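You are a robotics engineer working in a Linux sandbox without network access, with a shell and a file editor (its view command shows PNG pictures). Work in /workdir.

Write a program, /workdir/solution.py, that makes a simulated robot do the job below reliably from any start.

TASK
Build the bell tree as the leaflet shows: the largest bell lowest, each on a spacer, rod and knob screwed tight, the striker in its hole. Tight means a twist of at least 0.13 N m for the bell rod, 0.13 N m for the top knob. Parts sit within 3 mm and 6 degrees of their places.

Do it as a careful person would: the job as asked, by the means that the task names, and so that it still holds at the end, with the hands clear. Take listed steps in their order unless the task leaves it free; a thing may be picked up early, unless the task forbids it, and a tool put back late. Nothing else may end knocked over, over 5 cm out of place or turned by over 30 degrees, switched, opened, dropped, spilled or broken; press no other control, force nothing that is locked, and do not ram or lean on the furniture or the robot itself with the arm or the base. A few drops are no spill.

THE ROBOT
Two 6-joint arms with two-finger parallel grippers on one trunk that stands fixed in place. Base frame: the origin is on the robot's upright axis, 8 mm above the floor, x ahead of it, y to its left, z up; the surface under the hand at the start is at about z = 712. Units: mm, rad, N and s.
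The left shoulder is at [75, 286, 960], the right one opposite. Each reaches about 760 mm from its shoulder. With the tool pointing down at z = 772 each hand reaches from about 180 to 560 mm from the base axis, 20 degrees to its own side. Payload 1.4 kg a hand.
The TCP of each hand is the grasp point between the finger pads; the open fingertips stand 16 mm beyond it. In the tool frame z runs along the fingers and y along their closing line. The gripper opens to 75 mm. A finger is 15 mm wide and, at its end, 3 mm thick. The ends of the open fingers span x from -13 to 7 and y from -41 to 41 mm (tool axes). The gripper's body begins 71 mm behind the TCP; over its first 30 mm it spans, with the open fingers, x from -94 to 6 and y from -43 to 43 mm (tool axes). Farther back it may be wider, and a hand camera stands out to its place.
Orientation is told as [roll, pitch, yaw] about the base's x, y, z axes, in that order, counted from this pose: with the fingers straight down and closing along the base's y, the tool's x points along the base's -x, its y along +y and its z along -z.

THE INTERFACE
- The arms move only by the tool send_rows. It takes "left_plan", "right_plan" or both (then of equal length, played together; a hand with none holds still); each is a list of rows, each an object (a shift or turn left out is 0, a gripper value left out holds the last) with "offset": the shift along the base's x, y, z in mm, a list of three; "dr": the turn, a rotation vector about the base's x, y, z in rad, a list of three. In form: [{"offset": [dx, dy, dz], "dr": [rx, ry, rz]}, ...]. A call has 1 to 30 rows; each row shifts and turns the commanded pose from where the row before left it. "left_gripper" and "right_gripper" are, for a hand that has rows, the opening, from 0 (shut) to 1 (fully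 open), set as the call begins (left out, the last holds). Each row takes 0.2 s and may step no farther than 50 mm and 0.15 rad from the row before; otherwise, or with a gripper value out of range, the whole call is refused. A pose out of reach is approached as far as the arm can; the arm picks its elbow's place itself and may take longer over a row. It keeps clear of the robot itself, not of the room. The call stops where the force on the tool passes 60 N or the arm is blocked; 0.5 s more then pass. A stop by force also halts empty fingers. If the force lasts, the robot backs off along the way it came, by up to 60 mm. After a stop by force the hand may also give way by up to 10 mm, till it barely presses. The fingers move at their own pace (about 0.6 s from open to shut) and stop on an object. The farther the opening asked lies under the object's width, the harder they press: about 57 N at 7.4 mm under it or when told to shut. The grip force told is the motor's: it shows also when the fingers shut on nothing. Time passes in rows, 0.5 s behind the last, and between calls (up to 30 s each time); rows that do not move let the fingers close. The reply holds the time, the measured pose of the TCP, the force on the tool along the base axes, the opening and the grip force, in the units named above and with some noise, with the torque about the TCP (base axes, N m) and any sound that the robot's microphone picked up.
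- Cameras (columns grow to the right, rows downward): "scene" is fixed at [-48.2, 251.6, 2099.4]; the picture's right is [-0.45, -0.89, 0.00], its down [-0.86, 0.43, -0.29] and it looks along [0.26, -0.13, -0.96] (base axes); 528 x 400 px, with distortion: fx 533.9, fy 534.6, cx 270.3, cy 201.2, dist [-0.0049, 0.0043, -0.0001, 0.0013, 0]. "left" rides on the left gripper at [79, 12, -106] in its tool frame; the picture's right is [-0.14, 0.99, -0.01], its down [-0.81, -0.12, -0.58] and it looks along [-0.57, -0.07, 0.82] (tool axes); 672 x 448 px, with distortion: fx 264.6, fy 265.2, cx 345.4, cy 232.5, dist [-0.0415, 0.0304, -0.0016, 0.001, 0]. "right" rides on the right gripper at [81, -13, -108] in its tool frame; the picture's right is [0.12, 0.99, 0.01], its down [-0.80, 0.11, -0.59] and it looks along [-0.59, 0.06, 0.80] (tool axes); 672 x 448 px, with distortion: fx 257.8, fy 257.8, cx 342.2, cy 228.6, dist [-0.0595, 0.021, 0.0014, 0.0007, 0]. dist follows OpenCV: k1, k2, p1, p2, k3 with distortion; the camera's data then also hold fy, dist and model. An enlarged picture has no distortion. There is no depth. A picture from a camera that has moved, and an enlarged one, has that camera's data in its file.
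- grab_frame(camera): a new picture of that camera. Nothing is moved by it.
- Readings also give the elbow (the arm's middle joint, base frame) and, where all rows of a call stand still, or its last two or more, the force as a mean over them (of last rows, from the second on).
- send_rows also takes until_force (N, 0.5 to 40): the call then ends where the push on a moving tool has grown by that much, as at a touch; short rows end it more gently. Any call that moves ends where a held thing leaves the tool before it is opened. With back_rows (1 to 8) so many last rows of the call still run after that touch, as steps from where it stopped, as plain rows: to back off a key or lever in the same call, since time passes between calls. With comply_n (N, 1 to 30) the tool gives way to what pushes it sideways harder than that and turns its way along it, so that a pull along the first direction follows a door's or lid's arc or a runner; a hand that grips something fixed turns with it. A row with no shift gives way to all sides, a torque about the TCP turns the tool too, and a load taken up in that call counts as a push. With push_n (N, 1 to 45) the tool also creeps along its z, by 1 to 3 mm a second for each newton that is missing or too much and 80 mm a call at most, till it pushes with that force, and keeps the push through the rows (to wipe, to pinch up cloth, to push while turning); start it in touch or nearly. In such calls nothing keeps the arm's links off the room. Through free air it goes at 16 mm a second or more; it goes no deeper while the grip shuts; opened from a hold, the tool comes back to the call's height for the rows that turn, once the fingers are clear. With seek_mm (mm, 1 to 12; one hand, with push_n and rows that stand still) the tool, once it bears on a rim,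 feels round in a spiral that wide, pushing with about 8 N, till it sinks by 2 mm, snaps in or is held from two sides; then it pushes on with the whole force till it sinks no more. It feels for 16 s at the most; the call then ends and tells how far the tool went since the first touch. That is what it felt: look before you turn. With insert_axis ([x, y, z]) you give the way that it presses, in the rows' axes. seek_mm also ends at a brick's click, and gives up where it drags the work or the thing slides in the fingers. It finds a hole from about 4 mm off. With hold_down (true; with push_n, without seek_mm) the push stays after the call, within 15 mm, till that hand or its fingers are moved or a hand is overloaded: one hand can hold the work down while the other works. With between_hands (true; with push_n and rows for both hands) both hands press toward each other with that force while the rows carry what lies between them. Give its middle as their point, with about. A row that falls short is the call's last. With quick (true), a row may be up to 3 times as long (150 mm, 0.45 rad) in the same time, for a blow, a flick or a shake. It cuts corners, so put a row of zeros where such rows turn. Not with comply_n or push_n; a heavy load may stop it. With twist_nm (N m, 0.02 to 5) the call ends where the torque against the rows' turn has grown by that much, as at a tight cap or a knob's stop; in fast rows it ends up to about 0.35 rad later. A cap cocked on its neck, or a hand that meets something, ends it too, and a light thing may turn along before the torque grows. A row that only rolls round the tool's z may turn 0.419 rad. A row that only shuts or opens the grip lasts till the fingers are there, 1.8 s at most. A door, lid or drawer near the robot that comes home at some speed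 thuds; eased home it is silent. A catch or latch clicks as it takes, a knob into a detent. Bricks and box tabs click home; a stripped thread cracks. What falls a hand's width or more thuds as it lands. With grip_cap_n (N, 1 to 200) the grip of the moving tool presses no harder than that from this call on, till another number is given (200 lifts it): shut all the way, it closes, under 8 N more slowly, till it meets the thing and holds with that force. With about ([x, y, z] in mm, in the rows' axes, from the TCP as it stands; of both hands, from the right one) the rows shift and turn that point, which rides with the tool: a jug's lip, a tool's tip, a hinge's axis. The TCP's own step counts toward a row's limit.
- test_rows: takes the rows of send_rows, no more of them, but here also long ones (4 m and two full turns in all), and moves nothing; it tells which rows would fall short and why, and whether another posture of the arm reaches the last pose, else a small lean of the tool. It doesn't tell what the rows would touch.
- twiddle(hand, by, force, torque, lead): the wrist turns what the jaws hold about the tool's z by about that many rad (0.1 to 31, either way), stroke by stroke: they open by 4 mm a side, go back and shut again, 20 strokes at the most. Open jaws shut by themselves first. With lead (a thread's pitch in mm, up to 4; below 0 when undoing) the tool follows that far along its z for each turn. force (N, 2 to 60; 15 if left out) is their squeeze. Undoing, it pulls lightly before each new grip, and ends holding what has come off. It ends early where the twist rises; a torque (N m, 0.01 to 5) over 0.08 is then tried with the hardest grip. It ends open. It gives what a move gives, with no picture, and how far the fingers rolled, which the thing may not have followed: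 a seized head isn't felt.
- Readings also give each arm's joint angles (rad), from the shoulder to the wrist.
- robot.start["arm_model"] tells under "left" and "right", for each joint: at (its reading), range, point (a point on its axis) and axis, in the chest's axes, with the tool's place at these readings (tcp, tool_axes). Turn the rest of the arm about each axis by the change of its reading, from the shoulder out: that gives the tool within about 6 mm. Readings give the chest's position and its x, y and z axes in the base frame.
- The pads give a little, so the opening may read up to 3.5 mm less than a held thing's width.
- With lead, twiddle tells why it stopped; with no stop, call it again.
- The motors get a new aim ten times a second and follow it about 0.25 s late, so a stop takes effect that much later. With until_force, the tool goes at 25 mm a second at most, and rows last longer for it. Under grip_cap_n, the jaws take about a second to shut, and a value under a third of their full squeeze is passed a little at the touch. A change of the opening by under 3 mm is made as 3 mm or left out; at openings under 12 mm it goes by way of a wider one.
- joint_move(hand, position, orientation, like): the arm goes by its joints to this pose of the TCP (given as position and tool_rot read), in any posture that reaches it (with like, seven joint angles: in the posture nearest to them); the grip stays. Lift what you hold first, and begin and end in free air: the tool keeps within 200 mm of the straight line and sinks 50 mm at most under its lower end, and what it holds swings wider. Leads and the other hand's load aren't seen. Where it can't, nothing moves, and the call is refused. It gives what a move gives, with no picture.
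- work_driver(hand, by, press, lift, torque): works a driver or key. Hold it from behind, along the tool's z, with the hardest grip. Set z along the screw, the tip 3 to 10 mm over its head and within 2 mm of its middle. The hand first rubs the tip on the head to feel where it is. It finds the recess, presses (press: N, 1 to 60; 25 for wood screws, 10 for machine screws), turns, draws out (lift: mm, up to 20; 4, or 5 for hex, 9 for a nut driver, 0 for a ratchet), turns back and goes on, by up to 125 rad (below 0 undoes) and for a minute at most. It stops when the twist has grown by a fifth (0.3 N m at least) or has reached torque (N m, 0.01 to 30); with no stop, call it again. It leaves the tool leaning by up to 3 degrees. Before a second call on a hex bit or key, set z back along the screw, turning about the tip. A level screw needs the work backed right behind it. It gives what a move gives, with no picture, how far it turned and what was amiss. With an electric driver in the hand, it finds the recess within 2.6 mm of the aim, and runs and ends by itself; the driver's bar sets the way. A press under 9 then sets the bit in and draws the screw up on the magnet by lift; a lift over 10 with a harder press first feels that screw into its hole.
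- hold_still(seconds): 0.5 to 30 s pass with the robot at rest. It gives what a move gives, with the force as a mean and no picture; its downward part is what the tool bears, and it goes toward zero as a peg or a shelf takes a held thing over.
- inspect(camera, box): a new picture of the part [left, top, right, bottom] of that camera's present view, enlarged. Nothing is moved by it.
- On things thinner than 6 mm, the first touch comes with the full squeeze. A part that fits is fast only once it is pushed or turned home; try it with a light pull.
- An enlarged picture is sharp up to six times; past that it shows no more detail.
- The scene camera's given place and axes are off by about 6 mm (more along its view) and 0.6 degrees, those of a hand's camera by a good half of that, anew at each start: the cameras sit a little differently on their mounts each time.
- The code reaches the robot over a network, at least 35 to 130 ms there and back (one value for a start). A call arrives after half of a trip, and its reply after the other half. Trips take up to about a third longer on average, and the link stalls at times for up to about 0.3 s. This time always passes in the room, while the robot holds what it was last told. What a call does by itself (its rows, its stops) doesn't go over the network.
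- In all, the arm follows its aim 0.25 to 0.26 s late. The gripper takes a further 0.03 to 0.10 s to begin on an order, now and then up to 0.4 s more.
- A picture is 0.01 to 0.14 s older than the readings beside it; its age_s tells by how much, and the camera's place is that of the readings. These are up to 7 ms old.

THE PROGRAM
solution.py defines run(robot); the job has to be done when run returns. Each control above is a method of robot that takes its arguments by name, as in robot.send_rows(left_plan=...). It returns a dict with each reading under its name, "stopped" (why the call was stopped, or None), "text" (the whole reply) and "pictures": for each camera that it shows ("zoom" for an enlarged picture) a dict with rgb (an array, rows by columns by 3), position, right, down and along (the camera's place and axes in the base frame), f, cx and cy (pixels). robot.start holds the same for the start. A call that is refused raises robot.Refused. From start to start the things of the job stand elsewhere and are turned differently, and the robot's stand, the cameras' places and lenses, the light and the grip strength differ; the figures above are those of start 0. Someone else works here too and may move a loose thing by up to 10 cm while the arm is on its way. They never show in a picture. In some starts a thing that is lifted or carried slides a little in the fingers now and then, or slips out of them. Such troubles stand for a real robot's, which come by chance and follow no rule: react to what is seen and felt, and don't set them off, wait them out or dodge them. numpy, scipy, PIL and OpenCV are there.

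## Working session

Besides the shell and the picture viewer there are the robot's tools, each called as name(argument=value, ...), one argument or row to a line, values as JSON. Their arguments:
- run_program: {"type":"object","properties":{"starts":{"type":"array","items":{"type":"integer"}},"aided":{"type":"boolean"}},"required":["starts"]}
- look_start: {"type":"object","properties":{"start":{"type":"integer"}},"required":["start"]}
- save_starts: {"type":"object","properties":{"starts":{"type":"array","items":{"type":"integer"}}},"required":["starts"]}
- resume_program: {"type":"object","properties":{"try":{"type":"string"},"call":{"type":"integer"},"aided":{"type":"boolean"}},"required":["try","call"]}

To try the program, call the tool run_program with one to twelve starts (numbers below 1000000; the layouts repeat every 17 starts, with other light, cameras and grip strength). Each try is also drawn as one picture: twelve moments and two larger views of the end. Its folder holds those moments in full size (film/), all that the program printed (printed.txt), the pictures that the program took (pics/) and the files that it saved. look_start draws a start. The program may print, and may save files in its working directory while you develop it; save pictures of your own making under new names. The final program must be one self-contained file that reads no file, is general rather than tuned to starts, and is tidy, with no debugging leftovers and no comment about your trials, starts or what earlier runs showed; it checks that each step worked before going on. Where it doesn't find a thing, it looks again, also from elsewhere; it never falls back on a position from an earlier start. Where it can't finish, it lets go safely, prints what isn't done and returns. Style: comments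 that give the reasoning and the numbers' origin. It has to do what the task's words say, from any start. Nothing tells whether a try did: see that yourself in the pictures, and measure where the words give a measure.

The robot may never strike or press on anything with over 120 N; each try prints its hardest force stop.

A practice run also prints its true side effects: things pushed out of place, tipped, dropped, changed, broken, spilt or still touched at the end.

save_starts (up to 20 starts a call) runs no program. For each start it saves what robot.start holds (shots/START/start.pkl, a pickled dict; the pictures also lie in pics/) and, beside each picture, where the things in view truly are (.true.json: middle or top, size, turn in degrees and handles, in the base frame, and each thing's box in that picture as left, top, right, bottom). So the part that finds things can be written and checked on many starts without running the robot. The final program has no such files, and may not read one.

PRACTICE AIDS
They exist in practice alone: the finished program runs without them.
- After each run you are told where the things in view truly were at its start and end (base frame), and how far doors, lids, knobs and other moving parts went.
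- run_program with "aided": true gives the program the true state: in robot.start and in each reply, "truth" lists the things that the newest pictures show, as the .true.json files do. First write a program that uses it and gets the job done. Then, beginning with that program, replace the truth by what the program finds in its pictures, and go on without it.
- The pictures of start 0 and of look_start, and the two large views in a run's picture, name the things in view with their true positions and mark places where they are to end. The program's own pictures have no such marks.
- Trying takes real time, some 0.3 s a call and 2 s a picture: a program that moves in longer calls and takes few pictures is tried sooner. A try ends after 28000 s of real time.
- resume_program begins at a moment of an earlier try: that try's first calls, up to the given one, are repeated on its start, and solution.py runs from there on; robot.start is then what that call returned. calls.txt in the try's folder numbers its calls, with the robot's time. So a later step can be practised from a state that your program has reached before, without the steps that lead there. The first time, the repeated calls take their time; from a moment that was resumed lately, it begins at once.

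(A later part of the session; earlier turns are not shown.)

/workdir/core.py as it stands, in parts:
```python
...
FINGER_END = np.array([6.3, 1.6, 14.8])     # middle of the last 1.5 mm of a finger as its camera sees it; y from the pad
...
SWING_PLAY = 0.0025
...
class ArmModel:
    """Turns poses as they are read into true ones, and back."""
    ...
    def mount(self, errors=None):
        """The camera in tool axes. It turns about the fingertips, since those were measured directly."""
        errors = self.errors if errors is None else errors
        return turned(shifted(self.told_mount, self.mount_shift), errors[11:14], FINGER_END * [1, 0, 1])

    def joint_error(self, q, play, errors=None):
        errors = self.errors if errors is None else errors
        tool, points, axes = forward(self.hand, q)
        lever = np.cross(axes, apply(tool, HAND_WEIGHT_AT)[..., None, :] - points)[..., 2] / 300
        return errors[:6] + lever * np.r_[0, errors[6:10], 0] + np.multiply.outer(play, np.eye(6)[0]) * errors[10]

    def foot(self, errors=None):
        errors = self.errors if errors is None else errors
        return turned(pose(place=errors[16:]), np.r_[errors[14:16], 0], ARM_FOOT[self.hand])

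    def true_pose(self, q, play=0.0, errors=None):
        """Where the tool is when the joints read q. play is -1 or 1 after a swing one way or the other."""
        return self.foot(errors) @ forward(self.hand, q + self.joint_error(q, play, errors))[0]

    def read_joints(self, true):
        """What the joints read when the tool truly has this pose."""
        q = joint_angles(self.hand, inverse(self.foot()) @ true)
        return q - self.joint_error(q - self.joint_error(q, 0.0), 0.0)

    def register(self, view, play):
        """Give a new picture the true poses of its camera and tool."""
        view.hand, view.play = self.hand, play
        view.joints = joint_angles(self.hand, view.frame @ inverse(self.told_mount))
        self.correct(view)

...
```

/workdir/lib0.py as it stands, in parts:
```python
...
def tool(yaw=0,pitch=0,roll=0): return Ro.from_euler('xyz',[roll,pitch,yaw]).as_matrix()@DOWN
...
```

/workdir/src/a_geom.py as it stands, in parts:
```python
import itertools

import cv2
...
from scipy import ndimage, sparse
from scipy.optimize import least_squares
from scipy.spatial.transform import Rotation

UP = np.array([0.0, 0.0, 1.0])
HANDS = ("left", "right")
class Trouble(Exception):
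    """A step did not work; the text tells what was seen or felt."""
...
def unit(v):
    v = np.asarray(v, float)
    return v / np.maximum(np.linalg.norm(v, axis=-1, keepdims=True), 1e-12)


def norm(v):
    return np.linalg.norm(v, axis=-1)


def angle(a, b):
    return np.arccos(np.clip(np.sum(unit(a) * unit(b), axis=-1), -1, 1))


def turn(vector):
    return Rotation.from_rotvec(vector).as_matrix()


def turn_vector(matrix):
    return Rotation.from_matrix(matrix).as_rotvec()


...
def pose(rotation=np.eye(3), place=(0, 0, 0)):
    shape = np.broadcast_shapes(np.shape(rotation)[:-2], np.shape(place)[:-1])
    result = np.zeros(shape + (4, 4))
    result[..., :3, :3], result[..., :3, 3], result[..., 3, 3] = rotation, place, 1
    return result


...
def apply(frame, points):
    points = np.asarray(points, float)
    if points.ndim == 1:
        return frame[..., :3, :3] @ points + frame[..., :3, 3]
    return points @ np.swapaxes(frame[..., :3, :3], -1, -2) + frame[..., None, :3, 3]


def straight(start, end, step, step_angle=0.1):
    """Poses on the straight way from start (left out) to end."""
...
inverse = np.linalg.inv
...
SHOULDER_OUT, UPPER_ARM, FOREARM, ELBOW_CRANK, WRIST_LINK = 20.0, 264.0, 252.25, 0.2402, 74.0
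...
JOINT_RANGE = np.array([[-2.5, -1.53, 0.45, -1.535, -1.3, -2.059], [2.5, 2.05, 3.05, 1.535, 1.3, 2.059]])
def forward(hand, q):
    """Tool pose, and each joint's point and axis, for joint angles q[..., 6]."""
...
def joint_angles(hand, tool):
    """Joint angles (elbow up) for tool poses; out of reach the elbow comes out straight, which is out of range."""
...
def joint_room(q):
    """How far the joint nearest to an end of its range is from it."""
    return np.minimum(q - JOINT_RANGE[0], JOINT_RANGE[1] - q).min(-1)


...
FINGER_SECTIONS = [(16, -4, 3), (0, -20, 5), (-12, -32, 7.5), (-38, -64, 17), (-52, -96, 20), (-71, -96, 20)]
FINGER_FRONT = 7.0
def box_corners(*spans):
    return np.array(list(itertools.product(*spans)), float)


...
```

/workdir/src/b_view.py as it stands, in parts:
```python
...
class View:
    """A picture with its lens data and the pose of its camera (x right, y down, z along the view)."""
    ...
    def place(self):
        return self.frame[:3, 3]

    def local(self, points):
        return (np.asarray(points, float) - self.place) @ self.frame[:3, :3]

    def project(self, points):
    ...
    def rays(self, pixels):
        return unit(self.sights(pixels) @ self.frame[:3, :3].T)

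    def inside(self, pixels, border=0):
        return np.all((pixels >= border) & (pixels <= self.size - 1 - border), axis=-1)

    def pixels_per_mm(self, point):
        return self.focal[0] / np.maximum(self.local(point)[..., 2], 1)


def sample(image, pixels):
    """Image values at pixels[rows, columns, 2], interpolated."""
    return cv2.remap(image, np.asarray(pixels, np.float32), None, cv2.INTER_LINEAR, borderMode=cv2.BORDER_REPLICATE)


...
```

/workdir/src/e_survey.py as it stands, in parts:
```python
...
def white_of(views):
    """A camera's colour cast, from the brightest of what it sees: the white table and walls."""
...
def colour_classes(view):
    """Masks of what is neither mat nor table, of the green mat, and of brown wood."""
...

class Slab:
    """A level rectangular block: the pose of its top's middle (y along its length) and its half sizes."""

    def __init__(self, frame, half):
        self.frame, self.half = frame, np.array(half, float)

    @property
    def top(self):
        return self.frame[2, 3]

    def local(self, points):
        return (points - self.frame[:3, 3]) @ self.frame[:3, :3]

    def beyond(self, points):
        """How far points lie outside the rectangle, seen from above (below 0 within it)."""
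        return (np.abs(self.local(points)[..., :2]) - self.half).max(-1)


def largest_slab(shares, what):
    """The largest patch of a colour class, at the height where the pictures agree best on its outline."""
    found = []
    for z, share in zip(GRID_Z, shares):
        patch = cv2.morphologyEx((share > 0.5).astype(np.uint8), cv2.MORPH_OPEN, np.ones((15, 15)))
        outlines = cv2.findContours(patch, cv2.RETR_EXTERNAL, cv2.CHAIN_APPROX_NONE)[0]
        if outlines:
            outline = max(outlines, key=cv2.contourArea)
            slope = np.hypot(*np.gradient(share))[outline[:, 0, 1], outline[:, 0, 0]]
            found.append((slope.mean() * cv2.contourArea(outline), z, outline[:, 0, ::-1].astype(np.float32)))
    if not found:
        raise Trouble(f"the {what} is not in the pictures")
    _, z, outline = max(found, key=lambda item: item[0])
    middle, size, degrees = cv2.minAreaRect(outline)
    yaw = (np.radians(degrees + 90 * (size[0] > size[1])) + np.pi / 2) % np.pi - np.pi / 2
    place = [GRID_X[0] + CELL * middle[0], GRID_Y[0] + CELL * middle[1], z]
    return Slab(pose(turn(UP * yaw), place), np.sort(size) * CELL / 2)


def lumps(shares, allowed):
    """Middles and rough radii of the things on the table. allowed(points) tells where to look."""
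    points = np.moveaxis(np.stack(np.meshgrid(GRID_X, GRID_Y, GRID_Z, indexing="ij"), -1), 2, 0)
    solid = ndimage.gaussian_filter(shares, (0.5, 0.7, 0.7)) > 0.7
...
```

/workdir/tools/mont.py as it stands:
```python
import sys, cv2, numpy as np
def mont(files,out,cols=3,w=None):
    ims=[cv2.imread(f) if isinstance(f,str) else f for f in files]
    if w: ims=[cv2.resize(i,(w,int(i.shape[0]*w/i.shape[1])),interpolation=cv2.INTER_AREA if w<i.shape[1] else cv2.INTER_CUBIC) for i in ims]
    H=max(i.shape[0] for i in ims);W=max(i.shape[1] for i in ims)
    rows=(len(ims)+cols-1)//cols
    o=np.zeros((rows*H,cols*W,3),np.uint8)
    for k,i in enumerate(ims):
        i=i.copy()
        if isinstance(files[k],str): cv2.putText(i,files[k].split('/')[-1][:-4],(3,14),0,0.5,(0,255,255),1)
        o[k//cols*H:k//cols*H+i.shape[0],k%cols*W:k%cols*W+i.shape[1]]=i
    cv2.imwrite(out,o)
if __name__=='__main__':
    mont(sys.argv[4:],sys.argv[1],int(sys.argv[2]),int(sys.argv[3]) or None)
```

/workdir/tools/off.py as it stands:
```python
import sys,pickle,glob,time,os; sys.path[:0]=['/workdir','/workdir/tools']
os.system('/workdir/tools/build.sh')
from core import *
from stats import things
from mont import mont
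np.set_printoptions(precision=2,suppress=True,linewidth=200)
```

View /workdir/my/m.png

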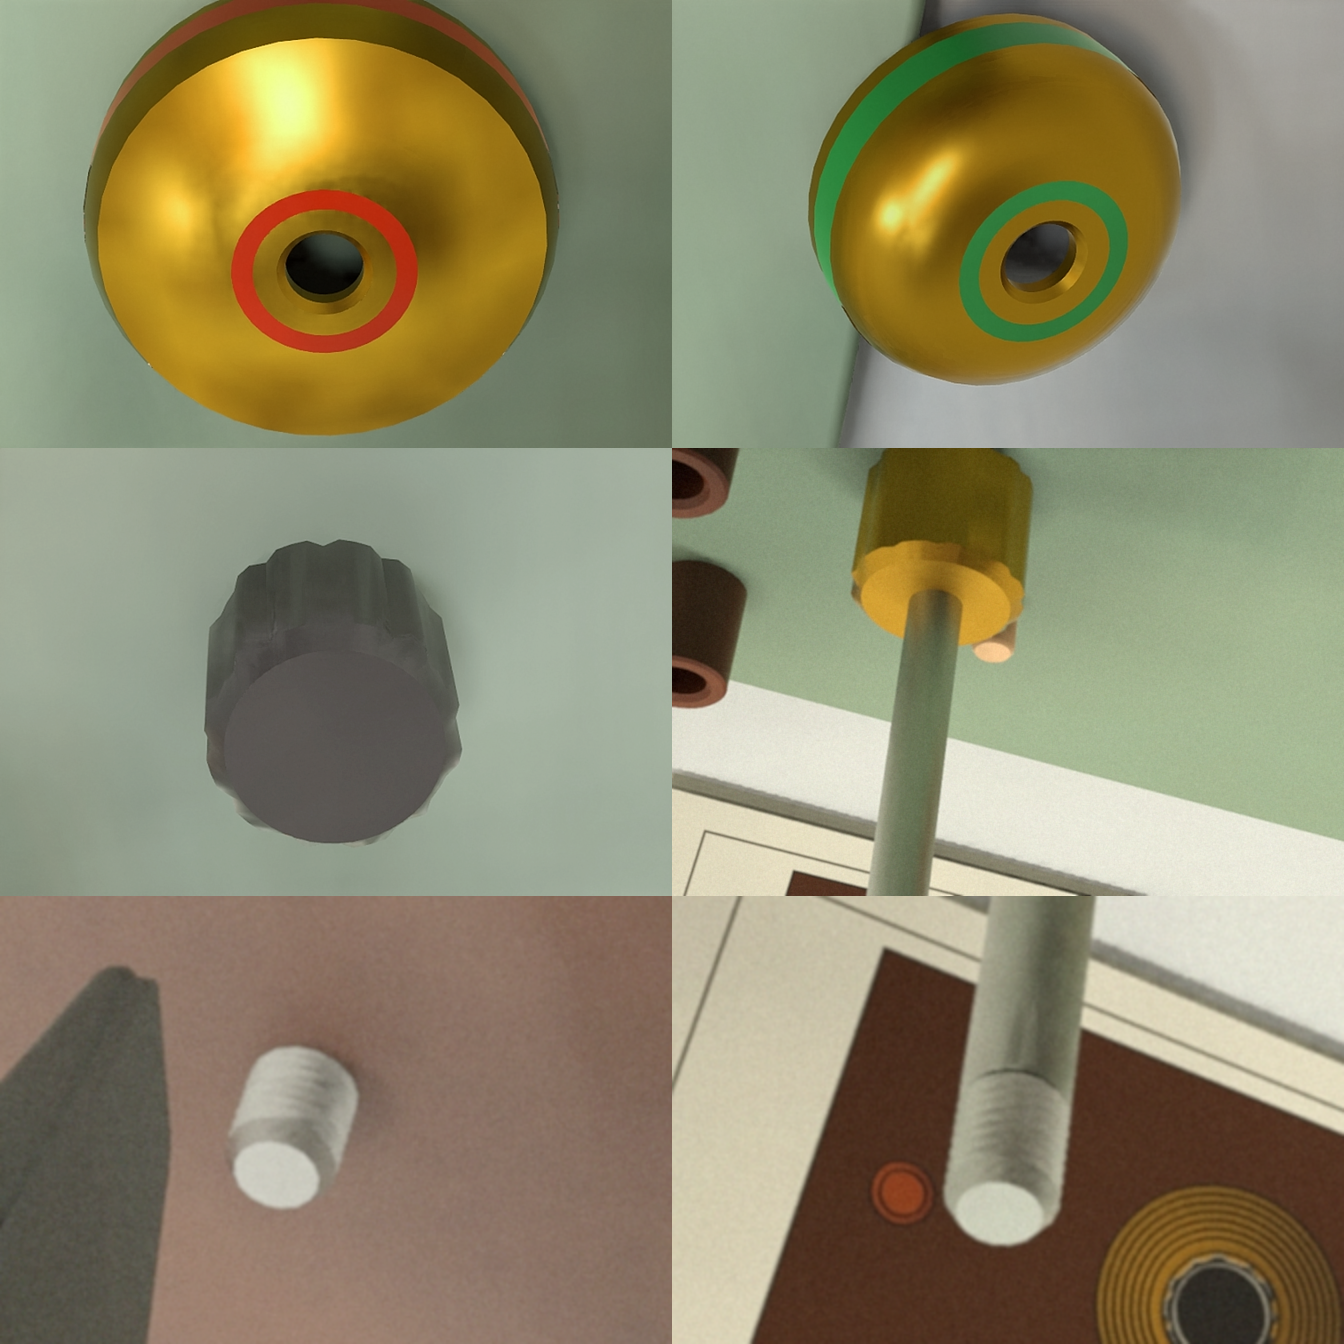

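```bash
cd /workdir && cat > src/d_shape.py <<'E'


# --------------------------------------------------------- the parts' shapes
# All parts are turned parts. Their outlines were measured in enlarged pictures; a whole set is some percent
# larger or smaller, and that scale is measured anew.

PLAIN, CRISP, THREAD, FLUTED = 0.0, 0.05, 0.12, 0.45      # how far an edge strays from its circle; PLAIN shows no edge


class Shape:
    """Rows of radius, height and kind of edge, running outward along the foot, up the side and in along the top."""

    RIM, STEP = 12.0, 0.1       # margin and cell of the table of distances

    def __init__(self, name, *outline):
        rows = np.array(outline, float)
        self.name, self.outline, self.roughness = name, rows[:, :2], rows[:, 2]
        self.radius, self.height = self.outline.max(0)
        mirrored = np.where(self.outline[:, :1] > 0, self.outline, self.outline - [self.RIM, 0])
        solid = np.zeros(np.int32((self.outline.max(0)[::-1] + 2 * self.RIM) / self.STEP), np.uint8)
        cv2.fillPoly(solid, [np.int32(np.round((mirrored + self.RIM) / self.STEP))], 1)
        self.distances = self.STEP * (cv2.distanceTransform(1 - solid, cv2.DIST_L2, 5)
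                                      - cv2.distanceTransform(solid, cv2.DIST_L2, 5))

    def distance(self, radius, height):
        row, column = (height + self.RIM) / self.STEP + 0.5, (radius + self.RIM) / self.STEP + 0.5
        i, j = np.clip(row, 0, len(self.distances) - 1), np.minimum(column, self.distances.shape[1] - 1)
        return self.distances[i.astype(int), j.astype(int)] + self.STEP * np.hypot(row - i, column - j)

    def edges(self, eye_radius, eye_height):
        """Rows of point, tangent and roughness for the creases and outlines seen from an eye on the x side."""
        step = np.roll(self.outline, -1, 0) - self.outline
        normal = unit(step)[:, ::-1] * [1, -1]
        sway = normal[:, 0] * eye_radius + 1e-9
        steady = np.sum(normal * ([0, eye_height] - self.outline), 1)     # a face shows where sway cos + steady > 0
        rows = []
        for k, ((r, h), rough) in enumerate(zip(self.outline, self.roughness)):
            around = np.linspace(0, 2 * np.pi, int(18 * np.sqrt(r)), endpoint=False)
            below, above = (sway[i] * np.cos(around) + steady[i] > 0 for i in (k - 1, k))
            rows += [(r * np.cos(a), r * np.sin(a), h, -np.sin(a), np.cos(a), 0, max(rough, CRISP))
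                     for a in around[(below | above) if rough else (below != above)]]
            if abs(steady[k]) < abs(sway[k]) and r + step[k, 0] / 2 > 0:
                count = int(np.ceil(norm(step[k]) / 1.5))
                rough = max(CRISP, min(rough, np.roll(self.roughness, -1)[k]))
                for a in np.array([-1, 1]) * np.arccos(-steady[k] / sway[k]):
                    spread = np.array([[np.cos(a), np.sin(a), 0], UP])
                    rows += [(*(self.outline[k] + share * step[k]) @ spread, *unit(step[k]) @ spread, rough)
                             for share in (np.arange(count) + 0.5) / count]
        return np.array(rows)


def bell_shape(name, r):
    return Shape(name + " bell", (r - 2.5, 0, CRISP), (r, 0, CRISP), (r, 3, CRISP), (r, 9, CRISP), (r, 11, PLAIN),
                 (r - 2.5, 15, PLAIN), (11, 19, CRISP), (8.5, 19, CRISP), (5.6, 19, CRISP), (4.6, 18, CRISP),
                 (4.6, 16, CRISP), (11, 16, PLAIN), (r - 2.5, 11, PLAIN))


BELLS = [bell_shape(name, 29 - 2 * k) for k, name in enumerate("red orange yellow green teal blue purple".split())]
SPACER = Shape("spacer", (4.6, 1.2, CRISP), (5.8, 0, CRISP), (8, 0, CRISP), (8, 20, CRISP), (5.8, 20, CRISP),
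               (4.6, 18.8, CRISP))
KNOB = Shape("knob", (0, 14, PLAIN), (4.2, 14, PLAIN), (4.2, 1.2, CRISP), (5.4, 0, CRISP), (12.6, 0, FLUTED),
             (12.6, 20, FLUTED), (11, 22, CRISP), (0, 22, PLAIN))
ROD = Shape("rod", (0, 0, PLAIN), (12.6, 0, FLUTED), (12.6, 20, FLUTED), (11, 22, CRISP), (4, 22, CRISP),
            (4, 188, CRISP), (4, 200.4, THREAD), (2.9, 201.5, CRISP), (0, 201.5, PLAIN))
STUD = Shape("stud", (0, 0, PLAIN), (4, 0, THREAD), (4, 10.9, THREAD), (2.9, 12, CRISP), (0, 12, PLAIN))
STRIKER = Shape("striker", (0, 0, PLAIN), (3, 0, CRISP), (3, 70, CRISP), (7, 70, CRISP), (7, 140, CRISP), (0, 140, PLAIN))
HOLDER = Shape("striker's holder", (4.5, 0, PLAIN), (13, 0, CRISP), (13, 24, CRISP), (4.5, 24, CRISP))
HOLE = Shape("striker's hole", (4, 0, PLAIN), (8, 10, PLAIN), (5, 10, CRISP), (4, 9, CRISP))


class Thing:
    """A shape somewhere: the middle of its foot and its axis."""

    def __init__(self, shape, foot, axis, scale):
        self.shape, self.foot, self.axis, self.scale = shape, np.array(foot, float), unit(axis), scale
        self.match = 0.0        # the share of its edges that its last pictures showed

    @property
    def radius(self):
        return self.scale * self.shape.radius

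    @property
    def height(self):
        return self.scale * self.shape.height

    @property
    def middle(self):
        return self.foot + self.height / 2 * self.axis

    @property
    def top(self):
        return self.foot + self.height * self.axis

    def carried(self, frame):
        return Thing(self.shape, apply(frame, self.foot), frame[:3, :3] @ self.axis, self.scale)

    def distance(self, points):
        offset = (points - self.foot) / self.scale
        height = offset @ self.axis
        radius = np.sqrt(np.maximum(np.einsum("...i,...i", offset, offset) - height * height, 0))
        return self.scale * self.shape.distance(radius, height)

    def edges(self, view, others=()):
        """Points on the edges that a picture should show, with their normals in the picture and their roughness."""
        eye = (view.place - self.foot) / self.scale
        across = unit(np.cross(self.axis, eye) + 1e-9)
        axes = np.array([np.cross(across, self.axis), across, self.axis])
        rows = self.shape.edges(*(axes @ eye)[::2])
        points, tangents = self.foot + self.scale * rows[:, :3] @ axes, rows[:, 3:6] @ axes
        pixels = view.project(points)
        normals = unit(view.project(points + 0.1 * tangents) - pixels)[:, ::-1] * [1, -1]
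        toward, far = unit(view.place - points)[:, None], norm(view.place - points)[:, None]
        sight = points[:, None] + toward * np.geomspace(0.5, 70, 60)[:, None]
        shown = view.inside(pixels, 4) & (self.distance(sight).min(1) > -0.16)
        for other in others:
            shown &= other.distance(sight).min(1) > 0.6
        near_hand = view.place - toward * np.minimum(np.arange(40, 170, 2.5), far - 2)[..., None]
        shown &= ~within_gripper((near_hand - view.tool[:3, 3]) @ view.tool[:3, :3], view.opening).any(1)
        return points[shown], normals[shown], rows[shown, 6]


def within_gripper(points, opening):
    """Whether points in tool axes lie in a finger, with a little to spare, or in the gripper's body."""
    x, y, z = points[..., 0], np.abs(points[..., 1]) - opening / 2, points[..., 2]
    levels, backs, thicknesses = np.array(FINGER_SECTIONS[::-1], float).T
    flank = (x < FINGER_FRONT + 1) & (x > np.interp(z, levels, backs) - 1) & (z < levels[-1] + 1)
    return flank & (((y > -0.2) & (y < np.interp(z, levels, thicknesses) + 1.5)) | (z < -56))


# ------------------------------------------------ fitting shapes to pictures

DIRECTIONS = 12


def edge_map(view, point, grain):
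    """For each of some directions, how surely an edge runs there, in a picture reduced to `grain` mm a pixel."""
    factor = min(1.0, 1 / (grain * view.pixels_per_mm(point)))
    small = cv2.GaussianBlur(cv2.resize(view.tones, None, fx=factor, fy=factor, interpolation=cv2.INTER_AREA),
                             (0, 0), 0.6)
    gx, gy = (cv2.Scharr(small, cv2.CV_32F, *order, scale=1 / 32) for order in ((1, 0), (0, 1)))
    cos2, sin2 = np.mean(gx * gx - gy * gy, 2), np.mean(2 * gx * gy, 2)
    power = np.hypot(cos2, sin2) + 1e-9
    ridge = (power / cv2.dilate(power, np.ones((3, 3)))) * power / (power + 12 * np.median(power) + 1)
    layers = [ridge * np.maximum((cos2 * np.cos(a) + sin2 * np.sin(a)) / power, 0) ** 5
              for a in 2 * np.pi * np.arange(DIRECTIONS) / DIRECTIONS]
    return factor, np.array([cv2.GaussianBlur(cv2.dilate(layer.astype(np.float32), np.ones((3, 3))), (0, 0), 0.7)
                             for layer in layers])


def search(guesses, views, reach, rise, others=(), grain=0.5):
    """Shift each guess by up to reach sideways and rise up or down to where its edges suit best. Best first."""
    middle = guesses[0].middle
    maps = [edge_map(view, middle, grain) for view in views]
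    step = max(1.5 * grain, reach / 16)
    shifts = np.stack(np.meshgrid(*[step * np.arange(-(span // step), span // step + 1)
                                    for span in (reach, reach, rise)]), -1).reshape(-1, 3)
    window = int((reach + rise) / grain) + 2
    padded = [np.pad(layers, ((0, 0), (window, window + 1), (window, window + 1))) for _, layers in maps]
    slack = np.ones((2 * int(step / grain / 2 + 0.3) + 1,) * 2)
    found = []
    for guess in guesses:
        total, count = np.zeros(len(shifts)), 30       # the 30 keep a guess with few edges from winning by chance
        for view, (factor, _), layers in zip(views, maps, padded):
            points, normals, _ = guess.edges(view, others)
            if not len(points):
                continue
            pixels = np.int32((view.project(points) + 0.5) * factor)
            direction = np.int32(np.round(np.arctan2(normals[:, 1], normals[:, 0]) / np.pi * DIRECTIONS)) % DIRECTIONS
            score = np.zeros((2 * window + 1,) * 2, np.float32)
            for (u, v), d in zip(pixels, direction):
                score += layers[d, v:v + len(score), u:u + len(score)]
            moves = factor * (view.project(points.mean(0) + shifts) - view.project(points.mean(0)))
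            u, v = np.int32(np.clip(moves + window + 0.5, 0, 2 * window)).T
            total += (0.3 * score + 0.7 * cv2.dilate(score, slack))[v, u]
            count += len(points)
        found.append(guess.carried(pose(place=shifts[total.argmax()])))
        found[-1].match = total.max() / count
    return sorted(found, key=lambda thing: -thing.match)


def edge_offsets(view, pixels, normals, reach):
    """For each pixel, how far along its normal the nearest clear edge lies, and how clear it is (0 to 1)."""
    span = int(np.ceil(2 * reach.max())) + 3
    along = np.arange(-span, span + 1)
    lines = pixels[:, None] + along[:, None] * normals[:, None]
    aside = 1.5 * normals[:, None, ::-1] * [1, -1]
    tones = np.array([sample(view.tones, lines + k * aside) for k in (-2, -1, 0, 1, 2)])
    slope = norm(ndimage.gaussian_filter1d(tones.mean(0), 1.1, axis=1, order=1, mode="nearest"))
    askew = norm(ndimage.gaussian_filter1d(tones[3:].mean(0) - tones[:2].mean(0), 1.1, axis=1)) / 4.5
    before, here, after = slope[:, :-2], slope[:, 1:-1], slope[:, 2:]
    clear = (here >= before) * (here > after) * here ** 4 / (here ** 4 + view.noise ** 4 + (2 * askew[:, 1:-1]) ** 4)
    rows = np.arange(len(pixels))
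    best = (clear * here ** 0.3 * np.exp(-0.5 * (along[1:-1] / reach[:, None]) ** 2)).argmax(1)
    before, here, after = before[rows, best], here[rows, best], after[rows, best]
    fine = np.clip(0.5 * (after - before) / (2 * here - before - after + 1e-6), -0.5, 0.5)
    return along[1:-1][best] + fine, clear[rows, best]


VIEW_SCATTER = 0.5      # mm by which a picture may be off against the next, after the calibration


def refine(thing, views, expected, spreads, others=(), pivot=None):
    """Fit a thing's edges to the pictures. spreads tell how far it may be from `expected`: sideways and in
    height (both at the pivot, a height along its axis), in tilt and in scale."""
    pivot = thing.height / 2 if pivot is None else pivot
    scatter = VIEW_SCATTER if len(views) > 1 else 1e-3
    spreads = np.r_[np.array(spreads, float)[[0, 0, 1, 2, 2, 2, 3]], [scatter] * 2 * len(views)]
    drifts = np.zeros((len(views), 2))
    for slack in (0.8, 0.6, 0.4, 0.25, 0.15, 0.1, 0.05):
        centre = thing.foot + pivot * thing.axis
        state = np.r_[centre - expected.foot - pivot * expected.axis, np.cross(expected.axis, thing.axis),
                      thing.scale / expected.scale - 1, drifts.ravel()]
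        matrix, pull, hits = np.diag(spreads ** -2.0), -state / spreads ** 2, [np.zeros(10)]
        for k, view in enumerate(views):
            points, normals, rough = thing.edges(view, others)
            if len(points) < 8:
                continue
            pixels, size = view.project(points), view.pixels_per_mm(points)
            tolerance = (slack + 1.5 * rough) * size + 0.6
            miss, clear = edge_offsets(view, pixels + drifts[k] * size[:, None], normals, tolerance)
            by_shift = np.stack([np.sum((view.project(points + 0.01 * e) - pixels) * normals, 1) / 0.01
                                 for e in np.eye(3)], 1)
            slopes = np.zeros((len(points), len(state)))
            slopes[:, :7] = np.column_stack([by_shift, np.cross(points - centre, by_shift),
                                             np.sum((points - centre) * by_shift, 1)])
            slopes[:, 7 + 2 * k:9 + 2 * k] = normals * size[:, None]
            hits.append(clear / (1 + (miss / tolerance) ** 4))
            # Neighbouring points share their errors: a picture counts as 40 measurements at the most.
            weight = hits[-1] * min(0.3, 40 / len(points)) / (rough * size + 0.25) ** 2
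            matrix += slopes.T @ (weight[:, None] * slopes)
            pull += slopes.T @ (weight * miss)
        step = np.linalg.solve(matrix, pull)
        axis, growth = turn(step[3:6]) @ thing.axis, 1 + step[6]
        thing = Thing(thing.shape, centre + step[:3] - pivot * growth * axis, axis, thing.scale * growth)
        thing.match = np.concatenate(hits).mean()
        drifts += step[7:].reshape(-1, 2)
    return thing
E
python3 - <<'E'
import re
p='/workdir/src/b_view.py'; s=open(p).read()
s=s.replace('''    def local(self, points):''','''    @functools.cached_property
    def tones(self):
        """The colours with the dark ones spread out, so that black and brown parts show their edges too."""
        return 16 * np.sqrt(self.rgb.astype(np.float32) + 10)

    @functools.cached_property
    def noise(self):
        """The slope of the tones that the camera's grain alone seldom reaches."""
        return 0.25 + 3 * np.median(norm(np.diff(cv2.GaussianBlur(self.tones, (0, 0), 1.3)[::4], axis=1)))

    def local(self, points):''',1)
open(p,'w').write(s)
p='/workdir/src/a_geom.py'; s=open(p).read()
s=s.replace("import itertools\n","import functools\nimport itertools\n",1)
open(p,'w').write(s)
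E
cat >> tools/off.py <<'E'
def draw(v,*ths,others=(),gamma=.7):
    im=np.ascontiguousarray((255*(v.rgb/255.)**gamma).astype('u1')[...,::-1])
    for t in ths:
        for u in v.project(t.edges(v,[o for o in others if o is not t])[0]): cv2.circle(im,tuple(np.int32(np.round(u*8))),8,(255,0,255),-1,cv2.LINE_AA,3)
    return im
E
cat > tools/t_a.py <<'E'
from off import *
L=pickle.load(open('runs/006_start13/log.pkl','rb'))
M={h:ArmModel(h,L['start']) for h in HANDS}
Z=[e for e in L['log'] if e['box'] is not None]; ims=[]
for k,sh,u,z in ((1,SPACER,(254,195),748),(7,BELLS[0],(322,230),747),(8,BELLS[3],(325,200),742),(9,KNOB,(330,245),748),(0,STUD,(147,285),762),(3,HOLDER,(310,70),750)):
    v=View(Z[k]['pic']); h=Z[k]['cam']; M[h].register(v,0.); v.opening=Z[k]['read'][h+'_opening']
    r=v.rays([u])[0]; p=v.place+r*(z-v.place[2])/r[2]; t0=time.time()
    axes=[UP]+[turn(t*np.array([np.cos(a),np.sin(a),0]))@UP for t,n in((.2,6),(.4,12),(.6,16)) for a in np.arange(n)*2*np.pi/n] if k==8 else [UP]
    G=[Thing(sh,p+d*r-a*sh.height/2*.973,a,.973) for a in axes for d in (-20,-10,0,10,20)]
    F=search(G,[v],4,0); t1=time.time(); R=[refine(f,[v],f,(20,20,.2,1e-4)) for f in F[:3]]; t=max(R,key=lambda t:t.match)
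    print(sh.name,np.array([f.match for f in F[:3]]),np.array([f.match for f in R]),t.middle,t.axis,round(v.noise,2),round(t1-t0,2),round(time.time()-t1,2))
    ims.append(draw(v,t))
mont(ims,'my/m.png',3,520)
E
python3 tools/t_a.py
```

```text
spacer [0.61 0.6  0.58] [0.8  0.75 0.8 ] [ 305.85 -194.32  739.41] [0.08 0.03 1.  ] 1.59 0.02 0.09
red bell [0.68 0.67 0.59] [0.61 0.82 0.37] [445.97 246.69 745.32] [ 0.04 -0.    1.  ] 1.3 0.04 0.17
green bell [0.73 0.67 0.65] [0.78 0.74 0.78] [411.09 399.86 740.77] [0.06 0.41 0.91] 1.05 1.03 0.16
knob [0.53 0.52 0.4 ] [0.78 0.59 0.78] [310.78  64.38 750.26] [ 0.04 -0.01  1.  ] 0.82 0.02 0.1
stud [0.49 0.48 0.47] [0.71 0.71 0.71] [470.99 -48.87 756.5 ] [-0.04  0.01  1.  ] 1.96 0.01 0.04
striker's holder [0.47 0.35 0.29] [0.59 0.58 0.3 ] [ 511.25 -343.45  729.25] [0.04 0.01 1.  ] 1.7 0.02 0.07
```

View /workdir/my/m.png

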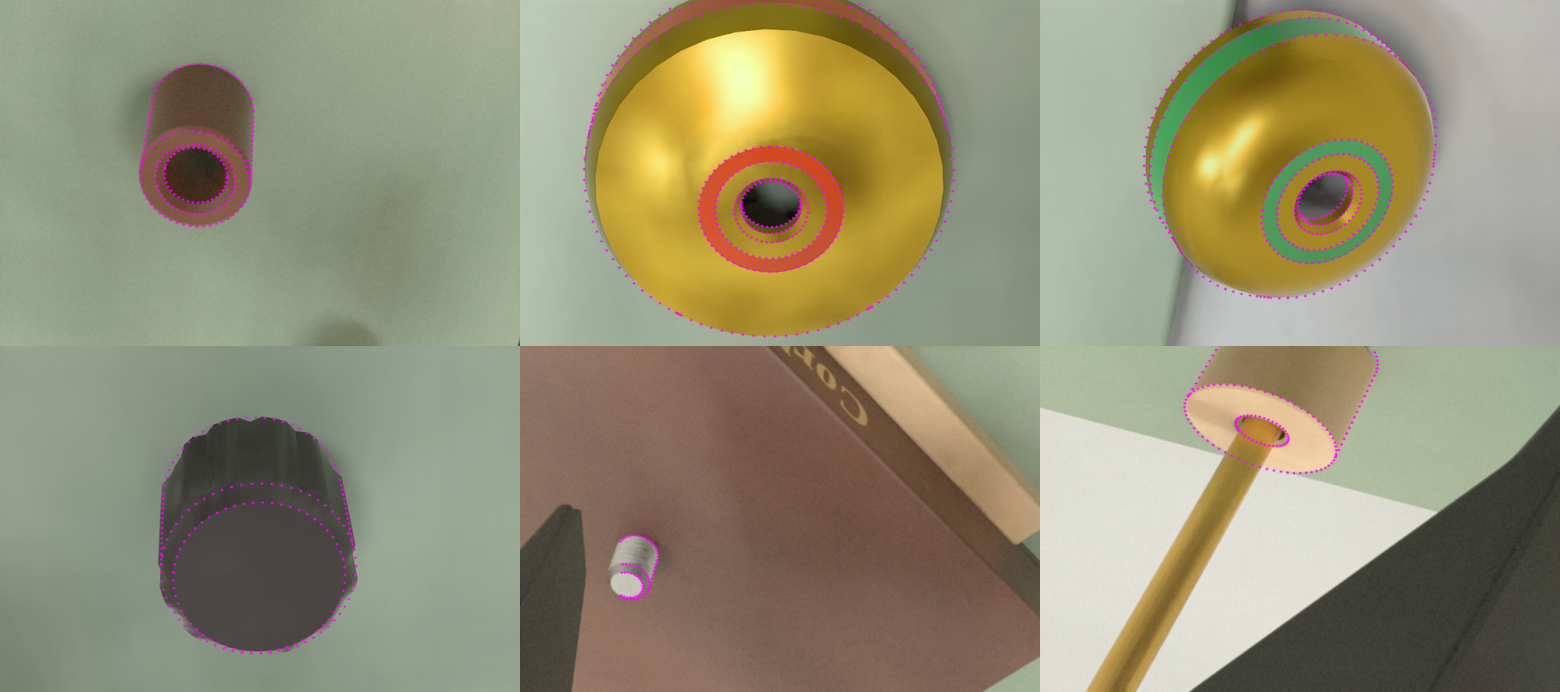

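```bash
cd /workdir && cat > src/f_arm.py <<'E'


# ----------------------------------------------------------- the arms' moves

def finger_balls():
    """Balls (x, y from the pad, z, radius) that fill a finger, small and close together toward its tip."""
    levels, backs, thicknesses = np.array(FINGER_SECTIONS[::-1], float).T
    balls = []
    for z in (14.4, 10, 5, -1, -8, -17, -27, -38, -49, -61):
        back, r = np.interp(z, levels, backs), np.interp(z, levels, thicknesses) / 2
        count = int(np.ceil((FINGER_FRONT - back) / (1.5 * r + 3))) + (z > 12)
        balls += [(x, r, z, r) for x in np.linspace(FINGER_FRONT - r, back + r, count)]
    return np.array(balls)


FINGER_BALLS = finger_balls()
BODY_BALLS = np.array([(x, y, -70, 14) for x in np.linspace(-82, -6, 5) for y in np.linspace(-36, 36, 5)]
                      + [(-46, 0, z, 36) for z in range(-100, -190, -22)] + [(-82, 0, -92, 18)])
CAMERA_RADIUS = 20.0
JOINT_LEVER = np.array([450, 450, 380, 240, 180, 110])      # mm that the hand's far corners move for a radian
FREE_WAY = 14.0             # room kept on the way: the soft joints trail and sag by up to a centimetre
ROW_SHIFT, ROW_TURN = 45.0, 0.14    # a little under the limits of a row
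FULL_OPENING = 75.0


def tool_rotation(yaw, tilt, roll=0.0):
    """Fingers down, then tilted away from the camera's side (which lowers the camera), then turned about z."""
    angles = np.stack(np.broadcast_arrays(roll, -np.asarray(tilt), yaw), -1)
    matrices = Rotation.from_euler("xyz", angles.reshape(-1, 3)).as_matrix()
    return matrices.reshape(angles.shape[:-1] + (3, 3)) * [-1, 1, -1]


class Arm:
    """One arm, moved and read in true poses."""

    def __init__(self, robot, hand, room):
        self.robot, self.hand, self.room = robot, hand, room
        self.side = 1 if hand == "left" else -1
        self.model = ArmModel(hand, robot.start)
        self.random = np.random.default_rng(0)
        self.other = self.load = None       # the other arm; the held thing, in tool axes
        self.joints, self.play = np.zeros(6), 0.0
        self.read(robot.start)
        self.aim = self.reading

    def read(self, reply):
        roll, pitch, yaw = reply[self.hand + "_tool_rot"]
        self.reading = pose(tool_rotation(yaw, -pitch, roll), reply[self.hand + "_position"])
        self.follow(joint_angles(self.hand, self.reading))
        self.opening = reply[self.hand + "_opening"]
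        self.force = np.array(reply[self.hand + "_contact_force"])
        self.moment = np.array(reply[self.hand + "_moment"])

    def follow(self, joints):
        self.play = np.clip(self.play + (joints[0] - self.joints[0]) / SWING_PLAY, -1, 1)
        self.joints = joints

    @property
    def tool(self):
        return self.model.true_pose(self.joints, self.play)

    def send(self, aims, opening=None, **options):
        """Command these poses (as the motors read them), one for each row. Gives why it stopped, if it did."""
        if opening is not None:
            options[self.hand + "_gripper"] = float(np.clip(opening / FULL_OPENING, 0, 1))
        rows = []
        for aim in aims:
            for step in straight(self.aim, aim, ROW_SHIFT, ROW_TURN):
                rows.append({"offset": (step[:3, 3] - self.aim[:3, 3]).tolist(),
                             "dr": turn_vector(step[:3, :3] @ self.aim[:3, :3].T).tolist()})
                self.aim = step
        for first in range(0, len(rows), 30):
            self.reply = self.robot.send_rows(**{self.hand + "_plan": rows[first:first + 30]}, **options)
            self.read(self.reply)
            if self.reply["stopped"] or "commanded pose is now the measured" in self.reply["text"]:
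                self.aim = self.reading
                return self.reply["stopped"] or "stopped"
        return None

    def balls(self, joints, opening, load=None):
        """Middles [pose, ball, 3] and radii of balls that fill the arm, its camera and its load."""
        tool, points, axes = forward(self.hand, joints + self.model.joint_error(joints, 0.0))
        camera = apply(self.model.mount(), [0, 0, -8])
        rows = [FINGER_BALLS * [1, side, 1, 1] + [0, side * opening / 2, 0, 0] for side in (-1, 1)]
        rows += [BODY_BALLS, [(*camera, CAMERA_RADIUS)], np.linspace((*camera, 8), (-13, 0, -120, 8), 8)]
        if load is not None:
            count = int(load.height / 10)
            rows += [np.linspace((*load.foot, 7), (*load.top, 7), count), [(*(load.foot + 10 * load.axis), load.radius + 1)]]
        rows = np.vstack(rows)
        links = np.concatenate([np.linspace(points[:, 2], points[:, 3], 7, axis=1),      # forearm; the wrist's motor
                                np.linspace(points[:, 3], points[:, 4], 3, axis=1) - 62 * axes[:, 4, None]], 1)
        middles = np.concatenate([apply(tool, rows[:, :3]), links], 1)
        return apply(self.model.foot(), middles), np.r_[rows[:, 3], [45.0] * links.shape[1]]

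    def bulk(self):
        """Middles of balls of 60 mm radius that hold the whole arm, for the other one to keep off."""
        tool, points, axes = forward(self.hand, self.joints)
        hand = apply(tool, [(-15, 0, -30), (-50, 0, -65), (-44, 0, -115), (45, 0, -105)])
        return np.vstack([hand, points[4], points[4] - 50 * axes[4], np.linspace(points[1], points[2], 6),
                          np.linspace(points[2], points[3], 6)])

    def clearance(self, joints, opening=None, ignore=(), load=None):
        """For each row of joint angles, the least distance between the arm and anything else."""
        middles, radii = self.balls(np.atleast_2d(joints), self.opening if opening is None else opening, load)
        flat = middles.reshape(-1, 3)
        gaps = np.minimum(self.room.distance(flat, ignore), cdist(flat, self.other.bulk()).min(1) - 60)
        return (gaps.reshape(len(middles), -1) - radii).min(1)

    def way_to(self, goal):
        """Corners of a free way through joint space: two trees grow toward each other, then corners are cut."""
        margin = min(FREE_WAY, *(self.clearance([self.joints, goal], load=self.load) - 1))

        def free_part(start, end):
            way = np.linspace(start, end, int(norm((end - start) * JOINT_LEVER) / 14) + 2)
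            good = (self.clearance(way, load=self.load) >= margin) & (self.wrist_reach(way) > 60)
            return way[:max(1, len(way) if good.all() else good.argmin() - 1)]

        trees = [[[self.joints]], [[goal]]]
        for attempt in range(400):
            spread = min(attempt, 15) * 15 / JOINT_LEVER
            via = self.joints + self.random.random() * (goal - self.joints) + spread * self.random.normal(size=6)
            via = np.clip(via, JOINT_RANGE[0] + 0.03, JOINT_RANGE[1] - 0.03) if attempt else via
            for tree in trees:
                branch = min(tree, key=lambda b: norm((b[-1] - via) * JOINT_LEVER))
                tree.append(branch + [free_part(branch[-1], via)[-1]])
            if np.allclose(trees[0][-1][-1], trees[1][-1][-1]):
                corners, way = trees[0][-1] + trees[1][-1][-2::-1], [0]
                while way[-1] < len(corners) - 1:
                    way.append(next((k for k in range(len(corners) - 1, way[-1] + 1, -1)
                                     if np.allclose(free_part(corners[way[-1]], corners[k])[-1], corners[k])), way[-1] + 1))
                return [corners[k] for k in way]
        raise Trouble(f"the {self.hand} arm finds no free way")

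    def wrist_reach(self, joints):
        """How far the wrist is out from the swing axis; close to it a pose no longer tells the swing."""
        _, points, axes = forward(self.hand, joints)
        return np.sum((points[..., 4, :] - points[..., 0, :]) * np.cross(axes[..., 1, :], UP), -1)

    def reachable(self, tools):
        """Joint angles for true tool poses, and the room that these leave to the ends of their ranges."""
        joints = self.model.read_joints(tools)
        straight_elbow = joint_angles(self.hand, inverse(self.model.foot()) @ tools)[..., 2] < ELBOW_CRANK + 0.01
        return joints, np.where(straight_elbow | (self.wrist_reach(joints) < 90), -1, joint_room(joints))

    def travel(self, tool):
        """Go to a true pose by a free way, easing in and out of each stretch."""
        corners = self.way_to(self.model.read_joints(tool))
        aims = []
        for start, end in zip(corners, corners[1:]):
            count = int(norm((end - start) * np.maximum(JOINT_LEVER, 260)) / 30) + 2
            share = (1 - np.cos(np.linspace(0, np.pi, count + 1)[1:, None])) / 2
            aims += list(forward(self.hand, start + share * (end - start))[0])
            self.follow(start)
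        stopped = self.send(aims + aims[-1:])
        if stopped:
            raise Trouble(f"the {self.hand} arm was stopped on its way: {stopped}")

    def aims_along(self, tools):
        return list(forward(self.hand, self.model.read_joints(np.array(tools)))[0])

    def line(self, tool, step=15.0, **options):
        """Go straight to a true pose."""
        aims = self.aims_along(straight(self.tool, tool, step, step / 200))
        return self.send(aims + aims[-1:], **options)

    def set_opening(self, opening, **options):
        self.send([self.aim] * 4, opening, **options)

    # The hand's camera.

    def outlook(self, tool=None):
        """The geometry of a picture taken now, or from this tool pose, without taking it."""
        view = View(self.robot.start["pictures"][self.hand])
        view.tool, view.opening = self.tool if tool is None else tool, self.opening
        view.frame = view.tool @ self.model.mount()
        return view

    def taken(self, picture):
        view = View(picture)
        self.follow(joint_angles(self.hand, view.frame @ inverse(self.model.told_mount)))
        self.model.register(view, self.play)
        view.opening = self.opening
        return view

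    def picture(self):
        return self.taken(self.robot.grab_frame(camera=self.hand)["pictures"][self.hand])

    def zoom(self, points, margin):
        """An enlarged picture that holds these points and so many mm around them; up to six times it is sharp."""
        view, points = self.outlook(), np.atleast_2d(points)
        around = view.project(points[:, None] + margin * np.vstack([np.eye(3), -np.eye(3), unit(box_corners(*[(-1, 1)] * 3))]))
        low, high = np.clip(around.min((0, 1)), 0, view.size), np.clip(around.max((0, 1)), 0, view.size)
        size = view.size * np.clip(((high - low) / view.size).max(), 1 / 6, 1)
        corner = np.clip((low + high - size) / 2, 0, view.size - size)
        box = np.r_[corner, corner + size].tolist()
        return self.taken(self.robot.inspect(camera=self.hand, box=box)["pictures"]["zoom"])

    def sees(self, point, margin, tool=None):
        """Whether a point and so many mm around it are in the picture, clear of the fingers and the furniture."""
        view = self.outlook(tool)
        pixel, spare = view.project(point), margin * view.pixels_per_mm(point)
        fingertips = view.project(apply(view.tool, FINGER_END))
        sight = np.linspace(view.place, point + 60 * unit(view.place - point), 40)
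        return bool(view.inside(pixel, spare) and view.local(point)[2] > 60 and pixel[1] + spare < fingertips[1]
                    and self.room.distance(sight).min() > 3 and cdist(sight, self.other.bulk()).min() > 60)

    def viewpoint(self, point, slopes, distances, unlike=()):
        """A free tool pose, near the present one, from which the camera sees a point clear of the fingers. slopes
        is the range of the angle to the upright; unlike lists directions from which it has been seen already."""
        count, view = 1500, self.outlook()
        slope, around = self.random.uniform(*slopes, count), self.random.uniform(0, 2 * np.pi, count)
        toward = np.column_stack([np.sin(slope) * np.cos(around), np.sin(slope) * np.sin(around), np.cos(slope)])
        sight = view.rays([view.size * [0.5, 0.24]])[0] @ view.tool[:3, :3]
        rotations = (turn(toward * self.random.uniform(-np.pi, np.pi, (count, 1)))
                     @ turn(unit(np.cross(toward, sight)) * angle(sight, -toward)[:, None]))
        eyes = point + toward * self.random.uniform(*distances, (count, 1))
        tools = pose(rotations, eyes - rotations @ self.model.mount()[:3, 3])
        joints, room = self.reachable(tools)
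        good = room > 0.08
        for direction in unlike:
            good &= angle(toward, direction) > 0.5
        order = np.nonzero(good)[0][np.argsort(norm((joints[good] - self.joints) * JOINT_LEVER))]
        for some in np.array_split(order, len(order) // 20 + 1) if len(order) else ():
            for k in some[self.clearance(joints[some], load=self.load) > FREE_WAY + 4]:
                if self.sees(point, 10, tools[k]):
                    return tools[k]
        return None
E
python3 - <<'E'
p='/workdir/src/a_geom.py'; s=open(p).read()
s=s.replace("from scipy.optimize import least_squares\n","from scipy.spatial.distance import cdist\n",1)
open(p,'w').write(s)
p='/workdir/src/e_survey.py'; s=open(p).read()
a=s.index('class Slab:'); b=s.index('def largest_slab')
s=s[:a]+'''class Slab:
    """A block: the pose of its top's middle (y along its length), its half sizes and its depth under the top."""

    def __init__(self, frame, half, depth=100.0):
        self.frame, self.half, self.depth = frame, np.array(half, float), depth

    @classmethod
    def spanning(cls, xs, ys, zs):
        return cls(pose(place=(np.mean(xs), np.mean(ys), zs[1])), (np.ptp(xs) / 2, np.ptp(ys) / 2), np.ptp(zs))

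    @property
    def top(self):
        return self.frame[2, 3]

    def local(self, points):
        return (points - self.frame[:3, 3]) @ self.frame[:3, :3]

    def beyond(self, points):
        """How far points lie outside the rectangle, seen from above (below 0 within it)."""
        return (np.abs(self.local(points)[..., :2]) - self.half).max(-1)

    def distance(self, points):
        x, y, z = np.moveaxis(np.abs(self.local(points) + UP * self.depth / 2) - np.r_[self.half, self.depth / 2], -1, 0)
        outside = np.sqrt(np.maximum(x, 0) ** 2 + np.maximum(y, 0) ** 2 + np.maximum(z, 0) ** 2)
        return outside + np.minimum(np.maximum(np.maximum(x, y), z), 0)


class Room:
    """All that the arms have to keep off."""

    NEAR = 70.0     # distances beyond this are of no interest

    def __init__(self):
        self.beam = Slab.spanning((-100, 160), (-425, 425), (812, 893))     # the robot's own, under its shoulders
        # Until the table has been looked at, the arms stay above all that may stand there and well within the walls.
        self.unknown = [Slab.spanning((380, 900), (-900, 900), (0, 965)), Slab.spanning((0, 900), (-900, 900), (0, 860))]
        self.walls = [Slab.spanning((-500, 900), ys, (0, 2000)) for ys in ((-900, -505), (620, 900))]
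        self.table = self.mat = self.base = self.battens = self.leaflet = None
        self.things = []

    def distance(self, points, ignore=()):
        gaps = np.full(len(points), self.NEAR)
        for slab in (self.beam, self.table, self.mat, self.base, self.battens, self.leaflet, *self.walls, *self.unknown):
            if slab is not None:
                gaps = np.minimum(gaps, slab.distance(points))
        things = [thing for thing in self.things if thing not in ignore]
        for thing, apart in zip(things, cdist(np.reshape([thing.middle for thing in things], (-1, 3)), points)):
            near = np.nonzero(apart < np.hypot(thing.radius, thing.height / 2) + gaps)[0]
            if len(near):
                gaps[near] = np.minimum(gaps[near], thing.distance(points[near]))
        return gaps


'''+s[b:]
s+='''

def leaflet_slab(points, mat):
    """The leaflet leans behind the mat. Nearly all the spots of the calibration are on its print."""
    points = points[(points[:, 2] > mat.top + 15) & (np.abs(mat.local(points)[:, 0] - 300) < 200)]
    on_it = norm(points - np.median(points, axis=0)) < 250
    for tolerance in (40, 20, 10, 5, 5):
        middle = points[on_it].mean(0)
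        normal = np.linalg.svd(points[on_it] - middle, full_matrices=False)[2][2]
        on_it = (np.abs((points - middle) @ normal) < tolerance) & (norm(points - middle) < 350)
    normal *= -np.sign(normal[0])
    along = unit(np.cross(normal, UP))
    axes = np.column_stack([np.cross(along, normal), along, normal])
    local = (points[on_it] - middle) @ axes
    return Slab(pose(axes, middle + axes @ ((local.min(0) + local.max(0)) / 2 * [1, 1, 0])), np.ptp(local, axis=0)[:2] / 2 + 40)
'''
open(p,'w').write(s)
E
cat > tools/t_a.py <<'E'
from off import *
ims=[]
for s in (0,3,9,10,15):
    M,V,P=pickle.load(open(f'my/cal_{s}.pkl','rb')); th=things(s); z=[t for t in th if t['name']=='bell rod'][0]['foot_top_z'][0]
    V=[v for v in V if v.tag=='survey']
    for h in HANDS:
        w=white_of([v for v in V if v.hand==h])
        for v in V:
            if v.hand==h: v.white=w
    mat=Slab(pose(place=(400,0,z)),(150,400)); l=leaflet_slab(P,mat); print(s,l.frame[:3,3],l.frame[:3,2],l.half)
    v=V[6]; im=np.ascontiguousarray(v.rgb[...,::-1])
    c=np.array([(-1,-1,0),(-1,1,0),(1,1,0),(1,-1,0),(-1,-1,0)])*np.r_[l.half,0]
    for u in v.project(apply(l.frame,np.vstack([np.linspace(a,b,30) for a,b in zip(c,c[1:])]))): cv2.circle(im,tuple(np.int32(u)),2,(0,0,255),-1)
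    if s in(0,3,9):
        v=V[12]; w=V[16+9]
        ims+=[im[::-1,::-1]]+[np.hstack([x.rgb[:224,:,::-1].transpose(1,0,2),(colour_classes(x)*255).astype('u1')[:224,:,::-1].transpose(1,0,2)]).transpose(1,0,2) for x in (v,w)]
mont(ims,'my/m.png',3,540)
E
python3 tools/t_a.py
```

```text
0 [ 681.68 -113.49  845.55] [-0.82  0.27  0.51] [160.83 230.42]
3 [739.81  -8.04 859.85] [-0.85 -0.14  0.52] [159.75 239.1 ]
9 [769.84  -9.43 838.71] [-0.84  0.15  0.52] [155.81 230.18]
10 [704.79  73.84 850.2 ] [-0.85  0.09  0.52] [156.71 229.16]
15 [764.12 -67.25 864.84] [-0.85 -0.12  0.51] [168.48 240.55]
```

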